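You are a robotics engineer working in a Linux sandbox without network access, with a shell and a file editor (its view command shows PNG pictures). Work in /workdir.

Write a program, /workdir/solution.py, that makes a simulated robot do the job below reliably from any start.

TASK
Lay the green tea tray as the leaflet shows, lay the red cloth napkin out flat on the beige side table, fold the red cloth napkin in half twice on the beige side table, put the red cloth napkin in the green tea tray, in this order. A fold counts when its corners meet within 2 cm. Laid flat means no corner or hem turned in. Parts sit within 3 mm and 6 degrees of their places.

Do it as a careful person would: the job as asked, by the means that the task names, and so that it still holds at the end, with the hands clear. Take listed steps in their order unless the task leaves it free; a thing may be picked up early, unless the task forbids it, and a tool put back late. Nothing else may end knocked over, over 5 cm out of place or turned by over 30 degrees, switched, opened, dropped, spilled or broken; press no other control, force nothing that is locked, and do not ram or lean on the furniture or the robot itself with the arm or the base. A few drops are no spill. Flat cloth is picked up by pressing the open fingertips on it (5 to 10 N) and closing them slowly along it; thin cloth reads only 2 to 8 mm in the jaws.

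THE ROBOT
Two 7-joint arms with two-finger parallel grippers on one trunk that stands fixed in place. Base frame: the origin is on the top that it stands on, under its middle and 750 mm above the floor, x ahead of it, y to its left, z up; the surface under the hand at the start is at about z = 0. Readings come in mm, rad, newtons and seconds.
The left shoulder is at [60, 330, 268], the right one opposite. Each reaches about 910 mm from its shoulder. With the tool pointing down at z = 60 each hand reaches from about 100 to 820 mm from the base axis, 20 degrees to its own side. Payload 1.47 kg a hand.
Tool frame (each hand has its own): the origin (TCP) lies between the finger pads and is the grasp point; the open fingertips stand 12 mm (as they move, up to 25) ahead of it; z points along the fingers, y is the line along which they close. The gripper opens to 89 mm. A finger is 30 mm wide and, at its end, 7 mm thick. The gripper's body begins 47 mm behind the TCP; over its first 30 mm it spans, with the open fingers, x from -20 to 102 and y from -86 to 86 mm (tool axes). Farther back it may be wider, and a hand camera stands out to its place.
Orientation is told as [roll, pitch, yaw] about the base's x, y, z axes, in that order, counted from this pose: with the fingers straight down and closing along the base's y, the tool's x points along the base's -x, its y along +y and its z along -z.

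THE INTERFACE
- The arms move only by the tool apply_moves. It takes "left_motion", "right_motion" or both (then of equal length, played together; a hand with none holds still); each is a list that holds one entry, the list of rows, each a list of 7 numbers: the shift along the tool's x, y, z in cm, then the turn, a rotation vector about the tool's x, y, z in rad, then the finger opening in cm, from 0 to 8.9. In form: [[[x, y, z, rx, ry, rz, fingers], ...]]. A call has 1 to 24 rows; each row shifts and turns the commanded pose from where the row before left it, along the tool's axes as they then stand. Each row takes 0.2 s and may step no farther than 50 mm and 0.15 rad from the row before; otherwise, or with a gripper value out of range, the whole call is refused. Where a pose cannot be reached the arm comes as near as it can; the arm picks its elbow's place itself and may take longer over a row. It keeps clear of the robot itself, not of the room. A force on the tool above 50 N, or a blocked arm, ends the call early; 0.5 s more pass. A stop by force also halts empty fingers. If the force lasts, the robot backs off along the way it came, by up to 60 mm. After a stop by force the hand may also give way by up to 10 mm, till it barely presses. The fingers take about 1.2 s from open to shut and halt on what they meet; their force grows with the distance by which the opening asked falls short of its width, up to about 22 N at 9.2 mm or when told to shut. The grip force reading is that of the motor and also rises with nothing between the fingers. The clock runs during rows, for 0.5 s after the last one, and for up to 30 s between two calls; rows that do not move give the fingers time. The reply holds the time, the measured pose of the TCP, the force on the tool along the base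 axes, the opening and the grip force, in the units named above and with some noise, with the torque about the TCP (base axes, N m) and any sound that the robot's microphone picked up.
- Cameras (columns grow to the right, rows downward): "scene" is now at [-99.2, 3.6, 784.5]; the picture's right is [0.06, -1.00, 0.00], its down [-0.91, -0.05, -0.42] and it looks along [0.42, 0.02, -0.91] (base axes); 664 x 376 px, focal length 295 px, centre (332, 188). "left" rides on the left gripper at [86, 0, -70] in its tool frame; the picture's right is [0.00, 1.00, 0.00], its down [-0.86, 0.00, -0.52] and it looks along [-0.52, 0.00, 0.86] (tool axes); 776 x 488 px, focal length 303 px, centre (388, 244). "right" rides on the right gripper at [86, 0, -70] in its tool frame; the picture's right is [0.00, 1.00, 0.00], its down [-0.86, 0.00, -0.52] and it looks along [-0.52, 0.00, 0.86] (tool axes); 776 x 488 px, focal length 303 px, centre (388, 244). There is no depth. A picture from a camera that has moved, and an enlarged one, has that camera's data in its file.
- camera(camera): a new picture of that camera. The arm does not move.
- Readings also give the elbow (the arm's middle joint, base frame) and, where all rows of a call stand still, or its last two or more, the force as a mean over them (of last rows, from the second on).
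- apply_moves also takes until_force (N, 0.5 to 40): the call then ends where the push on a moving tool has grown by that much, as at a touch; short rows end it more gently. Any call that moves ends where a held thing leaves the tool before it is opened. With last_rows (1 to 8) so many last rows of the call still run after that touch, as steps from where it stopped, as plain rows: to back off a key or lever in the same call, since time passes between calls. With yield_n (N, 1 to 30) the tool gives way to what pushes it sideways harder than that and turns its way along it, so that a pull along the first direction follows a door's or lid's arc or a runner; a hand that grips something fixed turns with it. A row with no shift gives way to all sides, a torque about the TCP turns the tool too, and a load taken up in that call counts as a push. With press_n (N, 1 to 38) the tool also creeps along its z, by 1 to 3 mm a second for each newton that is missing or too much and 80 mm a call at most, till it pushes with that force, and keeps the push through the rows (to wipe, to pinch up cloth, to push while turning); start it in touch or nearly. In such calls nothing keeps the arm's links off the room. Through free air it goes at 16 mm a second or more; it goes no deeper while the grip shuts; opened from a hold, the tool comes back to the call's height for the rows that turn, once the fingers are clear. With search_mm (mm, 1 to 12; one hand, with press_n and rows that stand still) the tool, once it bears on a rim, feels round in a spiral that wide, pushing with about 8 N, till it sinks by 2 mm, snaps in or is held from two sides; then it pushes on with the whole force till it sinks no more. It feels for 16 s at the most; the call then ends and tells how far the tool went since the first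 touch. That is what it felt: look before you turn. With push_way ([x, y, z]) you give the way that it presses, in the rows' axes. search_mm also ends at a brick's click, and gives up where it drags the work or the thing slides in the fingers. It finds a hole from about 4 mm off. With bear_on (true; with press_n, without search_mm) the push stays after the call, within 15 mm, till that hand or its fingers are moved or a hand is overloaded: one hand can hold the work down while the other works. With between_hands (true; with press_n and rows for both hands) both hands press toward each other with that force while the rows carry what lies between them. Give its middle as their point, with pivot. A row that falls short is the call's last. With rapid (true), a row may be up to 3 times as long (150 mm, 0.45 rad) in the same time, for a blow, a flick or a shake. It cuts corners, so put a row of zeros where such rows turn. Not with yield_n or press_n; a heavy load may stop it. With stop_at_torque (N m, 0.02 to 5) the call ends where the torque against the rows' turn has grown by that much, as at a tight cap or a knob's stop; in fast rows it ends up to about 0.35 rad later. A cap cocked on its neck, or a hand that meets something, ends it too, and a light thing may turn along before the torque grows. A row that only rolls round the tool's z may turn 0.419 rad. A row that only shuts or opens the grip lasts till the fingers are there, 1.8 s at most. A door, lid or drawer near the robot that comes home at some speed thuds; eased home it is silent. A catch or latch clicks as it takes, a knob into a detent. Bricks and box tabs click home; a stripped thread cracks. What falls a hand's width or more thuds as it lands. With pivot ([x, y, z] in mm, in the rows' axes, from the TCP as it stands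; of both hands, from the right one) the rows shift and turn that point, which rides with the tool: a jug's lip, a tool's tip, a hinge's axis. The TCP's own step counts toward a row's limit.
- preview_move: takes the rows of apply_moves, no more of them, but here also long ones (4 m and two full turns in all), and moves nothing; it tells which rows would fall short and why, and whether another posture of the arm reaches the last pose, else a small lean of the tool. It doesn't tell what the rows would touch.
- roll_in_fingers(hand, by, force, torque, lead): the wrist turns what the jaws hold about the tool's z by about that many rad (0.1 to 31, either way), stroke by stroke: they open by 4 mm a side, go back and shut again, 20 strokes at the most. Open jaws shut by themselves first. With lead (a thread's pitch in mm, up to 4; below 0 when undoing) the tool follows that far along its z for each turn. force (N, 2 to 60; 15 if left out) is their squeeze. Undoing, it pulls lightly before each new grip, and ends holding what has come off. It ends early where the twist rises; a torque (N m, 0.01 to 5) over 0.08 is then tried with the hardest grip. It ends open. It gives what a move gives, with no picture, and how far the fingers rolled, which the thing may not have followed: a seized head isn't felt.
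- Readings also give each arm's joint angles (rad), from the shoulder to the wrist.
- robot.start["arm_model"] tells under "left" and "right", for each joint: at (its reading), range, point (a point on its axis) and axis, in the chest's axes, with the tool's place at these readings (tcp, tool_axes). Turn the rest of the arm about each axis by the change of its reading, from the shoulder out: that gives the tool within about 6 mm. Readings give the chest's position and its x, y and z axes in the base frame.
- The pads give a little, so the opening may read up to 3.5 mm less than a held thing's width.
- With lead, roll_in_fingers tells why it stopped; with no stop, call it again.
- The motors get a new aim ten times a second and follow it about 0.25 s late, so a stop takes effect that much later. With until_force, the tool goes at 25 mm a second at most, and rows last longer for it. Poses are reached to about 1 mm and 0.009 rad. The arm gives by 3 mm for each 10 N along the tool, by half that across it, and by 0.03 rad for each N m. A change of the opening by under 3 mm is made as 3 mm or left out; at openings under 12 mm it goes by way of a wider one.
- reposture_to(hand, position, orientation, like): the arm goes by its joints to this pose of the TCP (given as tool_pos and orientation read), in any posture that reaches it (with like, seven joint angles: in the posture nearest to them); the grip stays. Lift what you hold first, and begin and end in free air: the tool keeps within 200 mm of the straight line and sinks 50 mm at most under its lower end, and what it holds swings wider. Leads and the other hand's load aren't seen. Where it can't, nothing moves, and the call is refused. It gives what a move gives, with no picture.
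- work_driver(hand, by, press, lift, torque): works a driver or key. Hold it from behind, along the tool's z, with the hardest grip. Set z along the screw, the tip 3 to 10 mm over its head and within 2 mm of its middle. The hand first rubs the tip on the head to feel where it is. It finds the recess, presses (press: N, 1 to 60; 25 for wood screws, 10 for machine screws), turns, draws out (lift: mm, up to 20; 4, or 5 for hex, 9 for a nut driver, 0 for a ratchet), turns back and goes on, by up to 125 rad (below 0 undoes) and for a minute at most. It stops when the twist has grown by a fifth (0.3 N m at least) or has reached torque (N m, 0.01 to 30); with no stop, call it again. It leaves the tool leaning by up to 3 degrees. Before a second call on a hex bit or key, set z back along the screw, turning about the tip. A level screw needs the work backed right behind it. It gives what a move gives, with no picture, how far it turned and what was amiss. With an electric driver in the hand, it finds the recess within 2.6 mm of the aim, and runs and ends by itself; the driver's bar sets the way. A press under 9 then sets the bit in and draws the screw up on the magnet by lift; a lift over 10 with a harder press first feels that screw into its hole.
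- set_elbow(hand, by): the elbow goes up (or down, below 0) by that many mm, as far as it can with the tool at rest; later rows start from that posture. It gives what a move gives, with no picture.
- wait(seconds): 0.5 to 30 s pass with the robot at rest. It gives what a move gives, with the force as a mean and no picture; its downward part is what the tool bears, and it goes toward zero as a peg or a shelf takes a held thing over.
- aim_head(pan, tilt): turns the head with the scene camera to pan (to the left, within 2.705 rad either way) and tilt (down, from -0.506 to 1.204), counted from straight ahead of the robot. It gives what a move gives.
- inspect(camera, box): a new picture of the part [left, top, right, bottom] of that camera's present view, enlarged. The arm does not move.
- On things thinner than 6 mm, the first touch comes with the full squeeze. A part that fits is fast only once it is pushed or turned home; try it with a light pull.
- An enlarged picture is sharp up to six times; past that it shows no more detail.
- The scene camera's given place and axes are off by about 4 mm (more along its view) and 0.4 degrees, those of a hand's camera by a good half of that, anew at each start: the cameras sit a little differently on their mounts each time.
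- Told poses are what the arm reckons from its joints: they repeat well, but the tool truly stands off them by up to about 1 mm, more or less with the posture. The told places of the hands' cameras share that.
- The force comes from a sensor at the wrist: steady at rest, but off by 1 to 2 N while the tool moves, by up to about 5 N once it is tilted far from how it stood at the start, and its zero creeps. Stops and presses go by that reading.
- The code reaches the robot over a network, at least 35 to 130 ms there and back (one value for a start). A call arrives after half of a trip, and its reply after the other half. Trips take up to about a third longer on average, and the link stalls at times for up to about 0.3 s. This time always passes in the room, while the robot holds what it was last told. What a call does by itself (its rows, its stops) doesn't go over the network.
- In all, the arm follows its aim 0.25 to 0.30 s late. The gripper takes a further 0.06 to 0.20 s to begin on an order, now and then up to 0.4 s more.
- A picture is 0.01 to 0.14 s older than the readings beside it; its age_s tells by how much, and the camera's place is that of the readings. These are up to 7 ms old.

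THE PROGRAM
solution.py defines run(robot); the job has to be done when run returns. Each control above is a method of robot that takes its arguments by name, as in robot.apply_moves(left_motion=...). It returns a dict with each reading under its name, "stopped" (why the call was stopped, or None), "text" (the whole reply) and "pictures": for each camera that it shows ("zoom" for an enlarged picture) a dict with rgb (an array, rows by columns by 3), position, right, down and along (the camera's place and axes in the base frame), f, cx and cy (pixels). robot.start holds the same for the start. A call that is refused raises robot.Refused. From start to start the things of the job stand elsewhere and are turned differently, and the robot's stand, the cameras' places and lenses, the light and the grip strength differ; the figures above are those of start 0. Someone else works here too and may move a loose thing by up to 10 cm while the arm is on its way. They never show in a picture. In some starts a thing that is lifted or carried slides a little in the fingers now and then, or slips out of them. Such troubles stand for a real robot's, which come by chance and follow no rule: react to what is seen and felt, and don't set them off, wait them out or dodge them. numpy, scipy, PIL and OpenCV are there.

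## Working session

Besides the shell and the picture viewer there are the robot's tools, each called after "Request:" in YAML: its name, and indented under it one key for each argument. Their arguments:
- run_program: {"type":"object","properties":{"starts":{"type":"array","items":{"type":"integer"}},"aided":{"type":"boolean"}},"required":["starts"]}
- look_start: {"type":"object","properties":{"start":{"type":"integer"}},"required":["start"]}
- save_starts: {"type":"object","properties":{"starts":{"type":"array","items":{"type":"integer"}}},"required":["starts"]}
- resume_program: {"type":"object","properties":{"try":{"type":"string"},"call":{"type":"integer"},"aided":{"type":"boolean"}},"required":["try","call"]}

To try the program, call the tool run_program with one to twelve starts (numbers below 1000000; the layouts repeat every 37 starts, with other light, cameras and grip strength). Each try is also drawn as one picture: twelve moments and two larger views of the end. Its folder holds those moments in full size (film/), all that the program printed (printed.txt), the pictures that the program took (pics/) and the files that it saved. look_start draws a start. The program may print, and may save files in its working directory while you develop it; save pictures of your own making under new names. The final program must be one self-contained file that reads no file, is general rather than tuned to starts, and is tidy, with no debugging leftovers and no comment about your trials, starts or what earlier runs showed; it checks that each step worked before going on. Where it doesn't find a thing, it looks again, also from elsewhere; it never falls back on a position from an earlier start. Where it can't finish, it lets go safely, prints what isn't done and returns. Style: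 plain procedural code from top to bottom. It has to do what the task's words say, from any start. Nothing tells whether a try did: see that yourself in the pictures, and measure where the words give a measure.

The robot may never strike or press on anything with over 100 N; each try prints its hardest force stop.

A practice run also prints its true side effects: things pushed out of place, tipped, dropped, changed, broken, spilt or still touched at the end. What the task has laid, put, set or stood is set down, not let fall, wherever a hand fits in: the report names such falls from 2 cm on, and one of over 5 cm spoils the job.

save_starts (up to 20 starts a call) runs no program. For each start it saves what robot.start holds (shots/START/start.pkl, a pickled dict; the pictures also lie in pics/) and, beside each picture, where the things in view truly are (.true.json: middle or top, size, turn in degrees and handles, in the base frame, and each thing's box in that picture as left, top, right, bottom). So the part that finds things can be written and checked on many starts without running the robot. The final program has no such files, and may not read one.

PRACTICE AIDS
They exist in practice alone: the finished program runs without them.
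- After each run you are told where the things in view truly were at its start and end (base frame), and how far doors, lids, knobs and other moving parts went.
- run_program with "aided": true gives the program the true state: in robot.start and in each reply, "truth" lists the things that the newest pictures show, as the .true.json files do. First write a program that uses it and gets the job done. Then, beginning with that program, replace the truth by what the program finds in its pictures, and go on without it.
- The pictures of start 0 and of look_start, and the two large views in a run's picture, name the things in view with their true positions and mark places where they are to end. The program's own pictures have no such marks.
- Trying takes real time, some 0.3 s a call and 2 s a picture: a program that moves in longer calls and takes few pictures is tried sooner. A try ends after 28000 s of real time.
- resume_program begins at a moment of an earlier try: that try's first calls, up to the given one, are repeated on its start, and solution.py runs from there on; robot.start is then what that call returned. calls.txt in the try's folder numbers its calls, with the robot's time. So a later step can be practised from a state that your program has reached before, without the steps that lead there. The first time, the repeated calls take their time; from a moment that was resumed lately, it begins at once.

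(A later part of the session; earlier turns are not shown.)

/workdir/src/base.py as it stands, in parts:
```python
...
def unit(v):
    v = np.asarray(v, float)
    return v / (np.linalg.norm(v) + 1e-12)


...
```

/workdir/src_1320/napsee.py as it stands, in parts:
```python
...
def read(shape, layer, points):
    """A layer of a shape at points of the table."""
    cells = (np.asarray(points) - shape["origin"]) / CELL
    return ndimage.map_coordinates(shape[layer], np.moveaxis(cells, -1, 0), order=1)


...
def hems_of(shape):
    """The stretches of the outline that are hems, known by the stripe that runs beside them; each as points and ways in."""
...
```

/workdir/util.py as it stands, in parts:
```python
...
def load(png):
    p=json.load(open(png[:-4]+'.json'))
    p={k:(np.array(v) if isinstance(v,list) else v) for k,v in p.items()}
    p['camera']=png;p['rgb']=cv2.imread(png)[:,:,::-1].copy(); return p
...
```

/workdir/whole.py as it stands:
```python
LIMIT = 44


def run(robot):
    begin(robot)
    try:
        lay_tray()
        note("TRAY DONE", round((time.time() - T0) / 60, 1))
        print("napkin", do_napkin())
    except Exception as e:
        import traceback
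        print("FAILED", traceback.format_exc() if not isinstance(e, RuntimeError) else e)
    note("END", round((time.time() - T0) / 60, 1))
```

View /workdir/v/a.png

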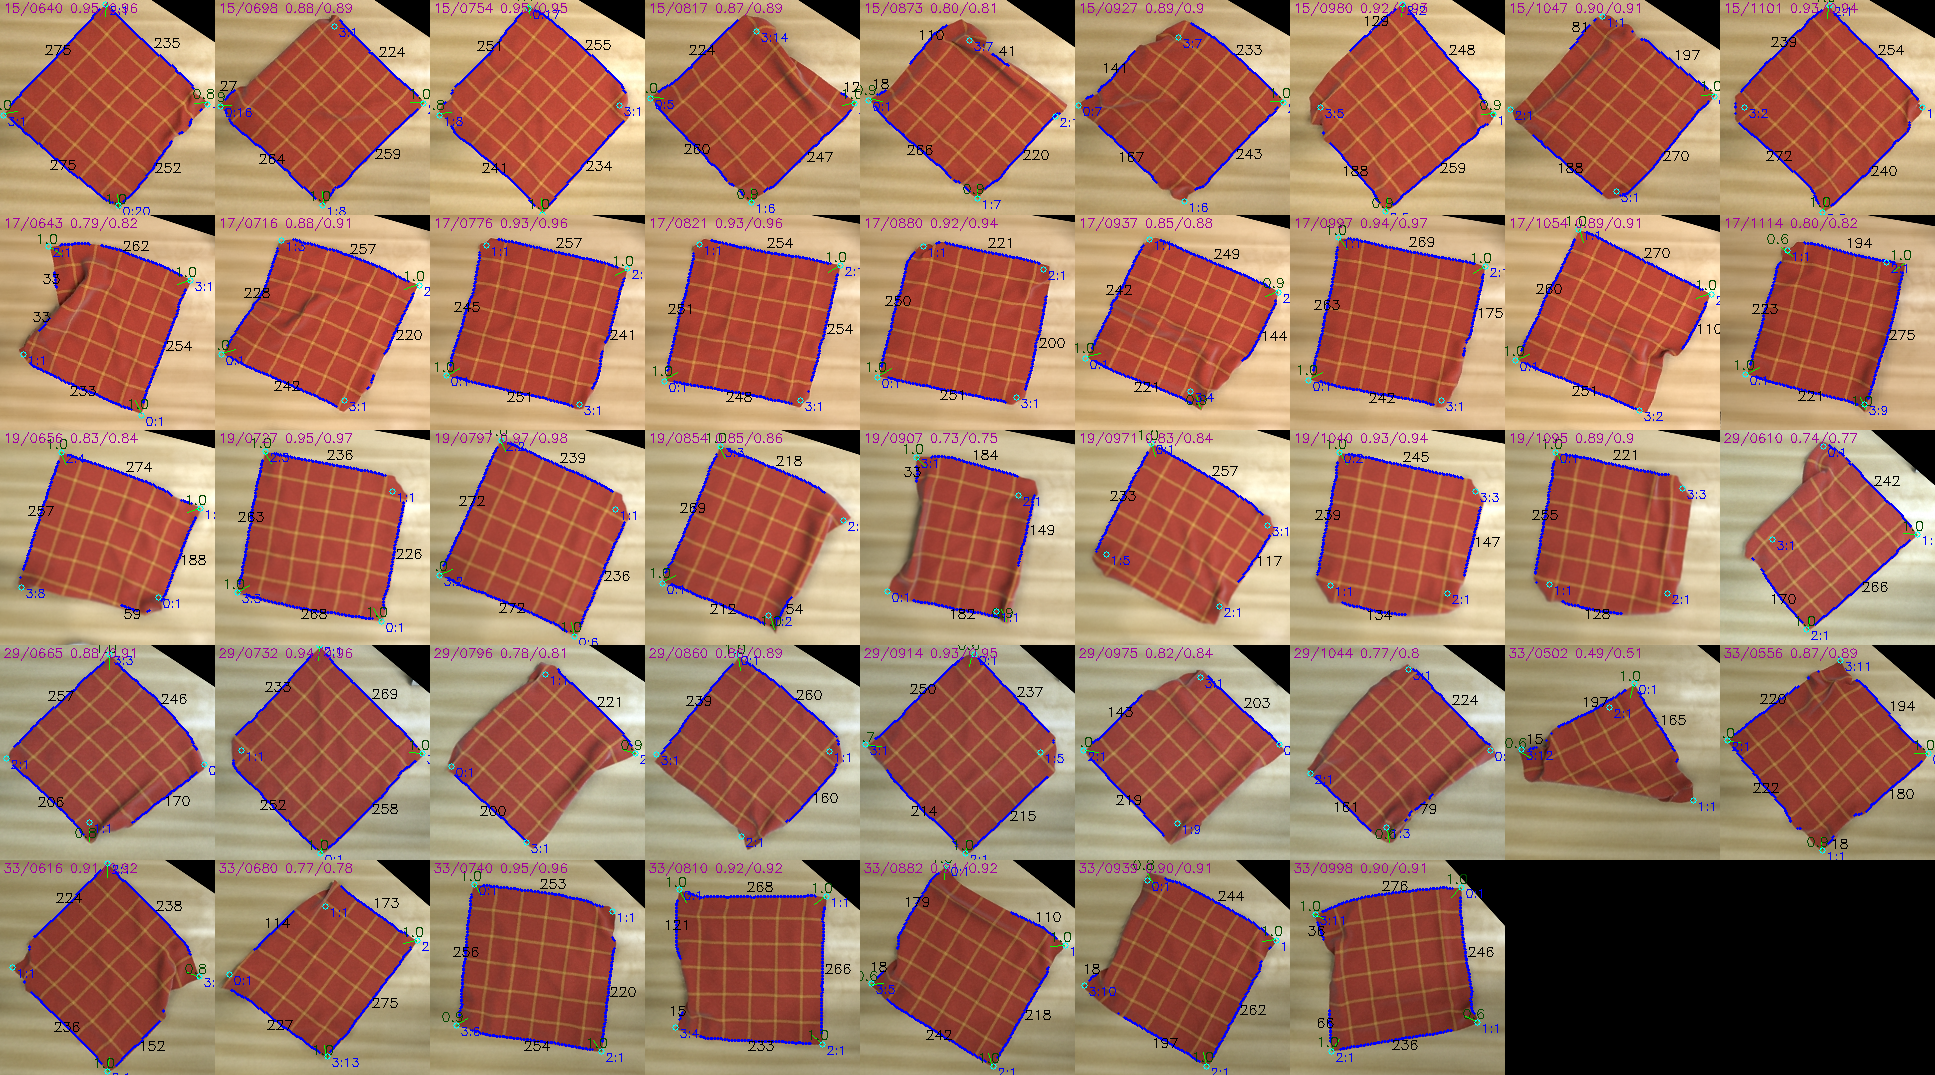

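```bash
cd /workdir && cat > t28.py <<'E'
exec(open('/workdir/mock.py').read())
import warnings; warnings.simplefilter('ignore')
def flaws(d):
    sh=d['shape']; sh={**sh,'patch':sh['patch'].astype('f'),'stripes':sh['stripes'].astype('f')}
    t=[t for t in d['truth'] if 'napkin' in t['name']][0]; c=np.array(t['own_corners'])
    runs=[0]*4
    for h in hems_of(sh):
        for p in h['points']:
            k=np.argmin([abs(np.cross(unit(c[(i+1)%4,:2]-c[i,:2]),p-c[i,:2])) for i in range(4)]); runs[k]+=3
    return t['lies_open'],runs,c
for dd in sorted(glob.glob(f'/workdir/runs/{sys.argv[1]}_start*')):
    s=dd.split('start')[-1]; log=open(dd+'/log.txt').read().split('\n')
    views=sorted(glob.glob(dd+'/*_view.pkl')); T=[int(os.path.basename(v)[:4]) for v in views]
    for n,l in enumerate(log):
        if 'SPREAD_BY_HEM' in l:
            t=int(l.split()[0]); i=int(np.argmin(abs(np.array(T)-t)))
            if i+1>=len(views): continue
            a,b=(flaws(pickle.load(open(views[k],'rb'))) for k in (i,i+1))
            P=np.array([[float(x) for x in m] for m in re.findall(r'array\(\[ *([-\d.]+), *([-\d.]+) *\]',l)]); c=a[2]
            k=int(np.argmin([np.linalg.norm((c[j,:2]+c[(j+1)%4,:2])/2-P.mean(0)) for j in range(4)]))
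            lane=re.search(r'\] ([-\d.]+) \(([\d.]+)',log[n+1]); taut=[x for x in log[n:n+12] if ' taut ' in x and 'span' in x]
            e=np.roll(b[2],-k,0); D=lambda i,j:int(np.linalg.norm(e[i,:2]-e[j,:2]))
            print(s,t,'held',k,''.join(w[:2] for w in re.findall(r"'(\w+)'",l)),lane and (lane.group(1),int(float(lane.group(2)))),taut and [int(float(x)) for x in taut[0].split()[2::2]],a[0],np.roll(a[1],-k),'->',b[0],np.roll(b[1],-k),'z',e[:,2].astype(int),'d',[D(0,1),D(1,2),D(2,3),D(3,0)])
E
python3 t28.py 076 | tr -d "'," | cut -c1-170
```

```text
15 579 held 1 coco (-0.78 370) [211 231] 0.82 [270 225   3 228] -> 0.96 [237 279 279 195] z [ 3  1  1 20] d [299 317 307 281]
15 640 held 2 coco (-0.78 370) [197 236] 0.96 [279 279 195 237] -> 0.89 [210  48 258 261] z [ 1  1 16  8] d [246 292 299 299]
15 698 held 1 coco (2.36 370) [194 225] 0.89 [261 210  48 258] -> 0.95 [246 261 237 228] z [ 8  1 11 17] d [299 279 278 293]
15 754 held 3 cohe (0.78 370) [183 211] 0.95 [237 228 246 261] -> 0.89 [198 243 252  45] z [14  5  6  4] d [263 305 299 255]
15 818 held 3 cohe (0.78 370) [175 202] 0.89 [198 243 252  45] -> 0.81 [ 93 252 222  90] z [7 1 7 1] d [245 307 239 240]
15 874 held 0 coco (2.36 370) [199 229] 0.81 [252 222  90  93] -> 0.9 [171 246 183 189] z [7 6 1 7] d [300 292 260 252]
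15 928 held 2 heco (0.78 370) [175 209] 0.9 [183 189 171 246] -> 0.93 [132 171 264 252] z [2 5 5 7] d [277 257 305 299]
15 980 held 1 coco (0.78 370) [194 228] 0.93 [252 132 171 264] -> 0.91 [ 69 210 258 180] z [1 1 1 5] d [274 283 285 288]
15 1047 held 3 heco (2.36 370) [201 227] 0.91 [258 180  69 210] -> 0.94 [249 243 258 246] z [2 3 2 1] d [275 304 290 277]
17 590 held 3 heco (2.74 303) [176 199] 0.54 [ 93 219   9  21] -> 0.82 [258 237  72 249] z [1 1 1 1] d [302 279 233 306]
17 643 held 3 coco (2.74 303) [193 222] 0.82 [258 237  72 249] -> 0.91 [234 234 261 180] z [1 1 3 1] d [275 270 302 287]
17 716 held 1 heco (-0.2 347) [209 231] 0.91 [261 180 234 234] -> 0.96 [261 228 255 249] z [1 1 1 1] d [302 301 286 287]
17 777 held 2 heco (2.74 303) [] 0.96 [228 255 249 261] -> 0.96 [237 252 255 258] z [1 1 1 1] d [295 288 296 300]
17 822 held 1 heco (-0.2 347) [210 233] 0.96 [258 237 252 255] -> 0.94 [213 207 255 255] z [1 1 1 1] d [255 274 295 291]
17 881 held 3 cohe (2.74 303) [194 229] 0.94 [255 255 213 207] -> 0.88 [186 246 252 189] z [4 1 1 1] d [232 283 292 277]
17 937 held 1 heco (-0.2 347) [210 226] 0.88 [252 189 186 246] -> 0.97 [273 168 246 267] z [1 1 1 1] d [313 296 281 305]
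17 998 held 3 cohe (2.74 303) [194 221] 0.97 [246 267 273 168] -> 0.91 [255 264 273 114] z [2 1 1 1] d [281 305 310 285]
17 1055 held 1 coco (-0.2 347) [196 228] 0.91 [273 114 255 264] -> 0.82 [216 261 225 228] z [1 1 9 1] d [207 303 258 275]
19 656 held 1 coco (-0.2 370) [210 237] 0.84 [258 246  51 186] -> 0.97 [243 267 273 228] z [1 3 3 1] d [279 301 307 274]
19 727 held 3 coco (2.74 347) [195 230] 0.97 [273 228 243 267] -> 0.98 [276 240 243 276] z [2 6 1 2] d [312 279 281 313]
19 797 held 0 cohe (2.74 347) [194 216] 0.98 [240 243 276 276] -> 0.86 [216  57 222 273] z [1 2 1 3] d [232 255 302 311]
19 855 held 2 cohe (-0.2 370) [162 195] 0.86 [222 273 216  57] -> 0.75 [207  36 171 150] z [1 1 1 1] d [228 288 233 249]
19 908 held 1 cocl (2.74 347) [229 240] 0.75 [150 207  36 171] -> 0.84 [ 24 117 264 213] z [5 1 1 1] d [260 196 298 251]
19 971 held 3 cohe (-0.2 370) [194 232] 0.84 [264 213  24 117] -> 0.94 [249 249 132 150] z [3 2 1 1] d [296 280 246 222]
19 1041 held 3 cohe (-0.2 370) [] 0.94 [249 249 132 150] -> 0.9 [225 240 138   0] z [3 1 1 1] d [276 276 248 224]
21 540 held 0 coco (-0.67 325) [209 214] 0.53 [216  72  36 105] -> 0.91 [270 204 180 222] z [2 3 1 5] d [308 287 252 270]
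21 605 held 1 coco (-0.2 325) [187 212] 0.91 [204 180 222 270] -> 0.9 [195  18 246 216] z [3 2 3 3] d [283 261 275 287]
21 668 held 3 heco (2.59 325) [153 184] 0.9 [246 216 195  18] -> 0.77 [123 246 183  99] z [10  1  1  1] d [210 278 220 193]
21 737 held 0 cohe (2.36 325) [193 219] 0.77 [246 183  99 123] -> 0.88 [249  15 171 207] z [2 1 4 8] d [301 273 249 248]
21 802 held 3 cohe (-0.55 325) [148 186] 0.88 [207 249  15 171] -> 0.73 [ 60 198 204 147] z [12  1 12  2] d [141 270 274 208]
21 864 held 1 cohe (2.59 325) [145 177] 0.73 [204 147  60 198] -> 0.74 [156 147 192  18] z [9 1 1 1] d [233 201 242 266]
21 924 held 2 clcl (2.47 325) [] 0.74 [147 192  18 156] -> 0.33 [ 0 33  0  0] z [10  1 16  9] d [181 129 301 74]
22 499 held 0 coco (-0.4 325) [209 222] 0.57 [ 78 258 192   9] -> 0.92 [273 279 105 258] z [ 4  2  1 22] d [307 316 275 295]
22 558 held 0 coco (0.0 370) [211 231] 0.92 [273 279 105 258] -> 0.94 [204 210 270 276] z [ 1  1  4 22] d [298 283 298 305]
22 632 held 2 coco (2.36 370) [194 227] 0.94 [270 276 204 210] -> 0.97 [267 273 270 273] z [ 1 18  1  1] d [297 303 308 309]
24 604 held 3 coco (-0.55 370) [194 230] 0.77 [270 168 141 141] -> 0.96 [270 219 240 228] z [3 1 4 2] d [307 300 315 290]
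24 657 held 0 coco (3.34 370) [193 223] 0.96 [219 240 228 270] -> 0.93 [204 267 255 243] z [1 9 1 7] d [300 305 304 294]
26 527 held 0 coco (-0.55 370) [194 228] 0.66 [270 183   9  96] -> 0.96 [273 219 276 273] z [ 2  1  4 13] d [313 296 309 303]
26 1015 held 1 coco (2.74 370) [206 231] 0.59 [  6  81 210 315] -> 0.94 [246 255 207 240] z [ 1  1 21  1] d [283 305 288 266]
26 1066 held 1 heco (0.0 370) [194 221] 0.94 [246 255 207 240] -> 0.97 [249 255 267 240] z [ 1  1 21  1] d [288 302 294 279]
28 565 held 0 coco (0.0 370) [194 213] 0.67 [252 129  27  99] -> 0.95 [276 186 249 270] z [1 1 6 7] d [314 280 309 306]
28 634 held 2 coco (3.14 370) [193 229] 0.95 [249 270 276 186] -> 0.95 [237 207 273 261] z [1 8 1 1] d [313 291 311 304]
28 687 held 0 coco (0.0 370) [] 0.95 [273 261 237 207] -> 0.92 [243 201 243 210] z [1 1 1 8] d [283 306 312 293]
28 740 held 2 coco (2.74 325) [194 230] 0.92 [243 210 243 201] -> 0.87 [249 147 261 186] z [2 5 1 1] d [310 251 302 301]
28 790 held 2 coco (2.74 325) [193 230] 0.87 [249 147 261 186] -> 0.96 [249 234 270 267] z [1 7 1 2] d [313 294 311 307]
29 546 held 0 heco (-0.78 370) [177 206] 0.75 [285 219  24  57] -> 0.77 [231 270 108  42] z [1 1 1 1] d [270 307 202 223]
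29 610 held 1 coco (2.36 370) [193 227] 0.77 [270 108  42 231] -> 0.91 [174 261 252 207] z [1 1 3 1] d [220 306 304 270]
29 666 held 2 heco (-0.78 370) [210 233] 0.91 [261 252 207 174] -> 0.96 [273 264 234 261] z [1 2 1 1] d [314 300 273 276]
29 733 held 3 coco (2.36 370) [193 223] 0.96 [264 234 261 273] -> 0.81 [204  12 213   0] z [1 1 1 1] d [225 275 251 295]
29 796 held 3 clco (2.36 370) [221 238] 0.81 [204  12 213   0] -> 0.89 [243 264 159   0] z [1 1 1 1] d [268 280 256 247]
29 861 held 0 cohe (-0.78 370) [177 208] 0.89 [264 159   0 243] -> 0.95 [216 225 219 255] z [1 5 1 1] d [247 264 310 298]
29 914 held 3 coco (-0.78 370) [192 214] 0.95 [255 216 225 219] -> 0.84 [201  33 189 153] z [1 1 9 1] d [217 271 248 290]
29 976 held 1 cohe (2.36 370) [162 198] 0.84 [189 153 201  33] -> 0.8 [156   3 225  66] z [3 1 1 9] d [196 298 241 270]
32 439 held 0 coco (2.74 370) [218 235] 0.61 [216 129   3  99] -> 0.9 [207 273 273  51] z [1 4 1 1] d [308 308 308 288]
32 497 held 2 coco (-0.55 370) [193 229] 0.9 [273  51 207 273] -> 0.96 [261 171 273 273] z [1 1 1 4] d [299 287 305 309]
32 547 held 1 coco (2.94 370) [226 234] 0.96 [273 261 171 273] -> 0.98 [282 273 270 273] z [3 1 1 1] d [315 306 306 305]
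33 502 held 3 coco (-0.78 370) [179 206] 0.51 [159 153   9  21] -> 0.89 [198 198 210 180] z [11  1  1  1] d [269 301 304 290]
33 557 held 0 coco (2.36 370) [222 225] 0.89 [198 210 180 198] -> 0.92 [219 210 243 138] z [ 1  1  1 11] d [295 296 305 276]
33 617 held 1 heco (-0.67 370) [161 173] 0.92 [210 243 138 219] -> 0.78 [123 279 231 171] z [ 1  1 13  1] d [205 307 268 247]
33 680 held 2 coco (2.94 370) [196 234] 0.78 [279 231 171 123] -> 0.96 [258 261 258 210] z [1 6 1 1] d [310 298 294 294]
33 740 held 0 cohe (0.0 370) [224 231] 0.96 [258 210 258 261] -> 0.92 [273 270 237 144] z [1 1 1 4] d [309 310 310 290]
33 810 held 0 coco (-0.55 370) [210 233] 0.92 [273 270 237 144] -> 0.92 [114 222 246 207] z [1 1 1 5] d [301 296 311 294]
33 882 held 2 coco (2.59 370) [199 230] 0.92 [246 207 114 222] -> 0.91 [189  21 249 237] z [ 1 10  1  1] d [308 258 297 302]
33 939 held 1 coco (3.34 370) [208 226] 0.91 [237 189  21 249] -> 0.91 [240 108 282 252] z [ 1  1 11  1] d [312 289 313 285]
33 998 held 0 coco (-0.55 370) [208 234] 0.91 [252 240 108 282] -> 0.98 [267 276 273 276] z [1 1 1 3] d [304 311 308 313]
```

```bash
cd /workdir; wc -l src/*.py lib.py whole.py; cat build.sh
```

```text
  197 src/arm.py
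  232 src/base.py
  457 src/cloth.py
   82 src/dev.py
  205 src/fold.py
  120 src/napsee.py
  233 src/see.py
  331 src/tray.py
   40 lib.py
   13 whole.py
 1910 total
#!/bin/bash
cd /workdir; cat src/base.py src/see.py src/napsee.py src/arm.py src/tray.py src/cloth.py $(ls src/fold.py 2>/dev/null) src/dev.py lib.py ${1:-exp.py} > solution.py; python3 -m py_compile solution.py
```

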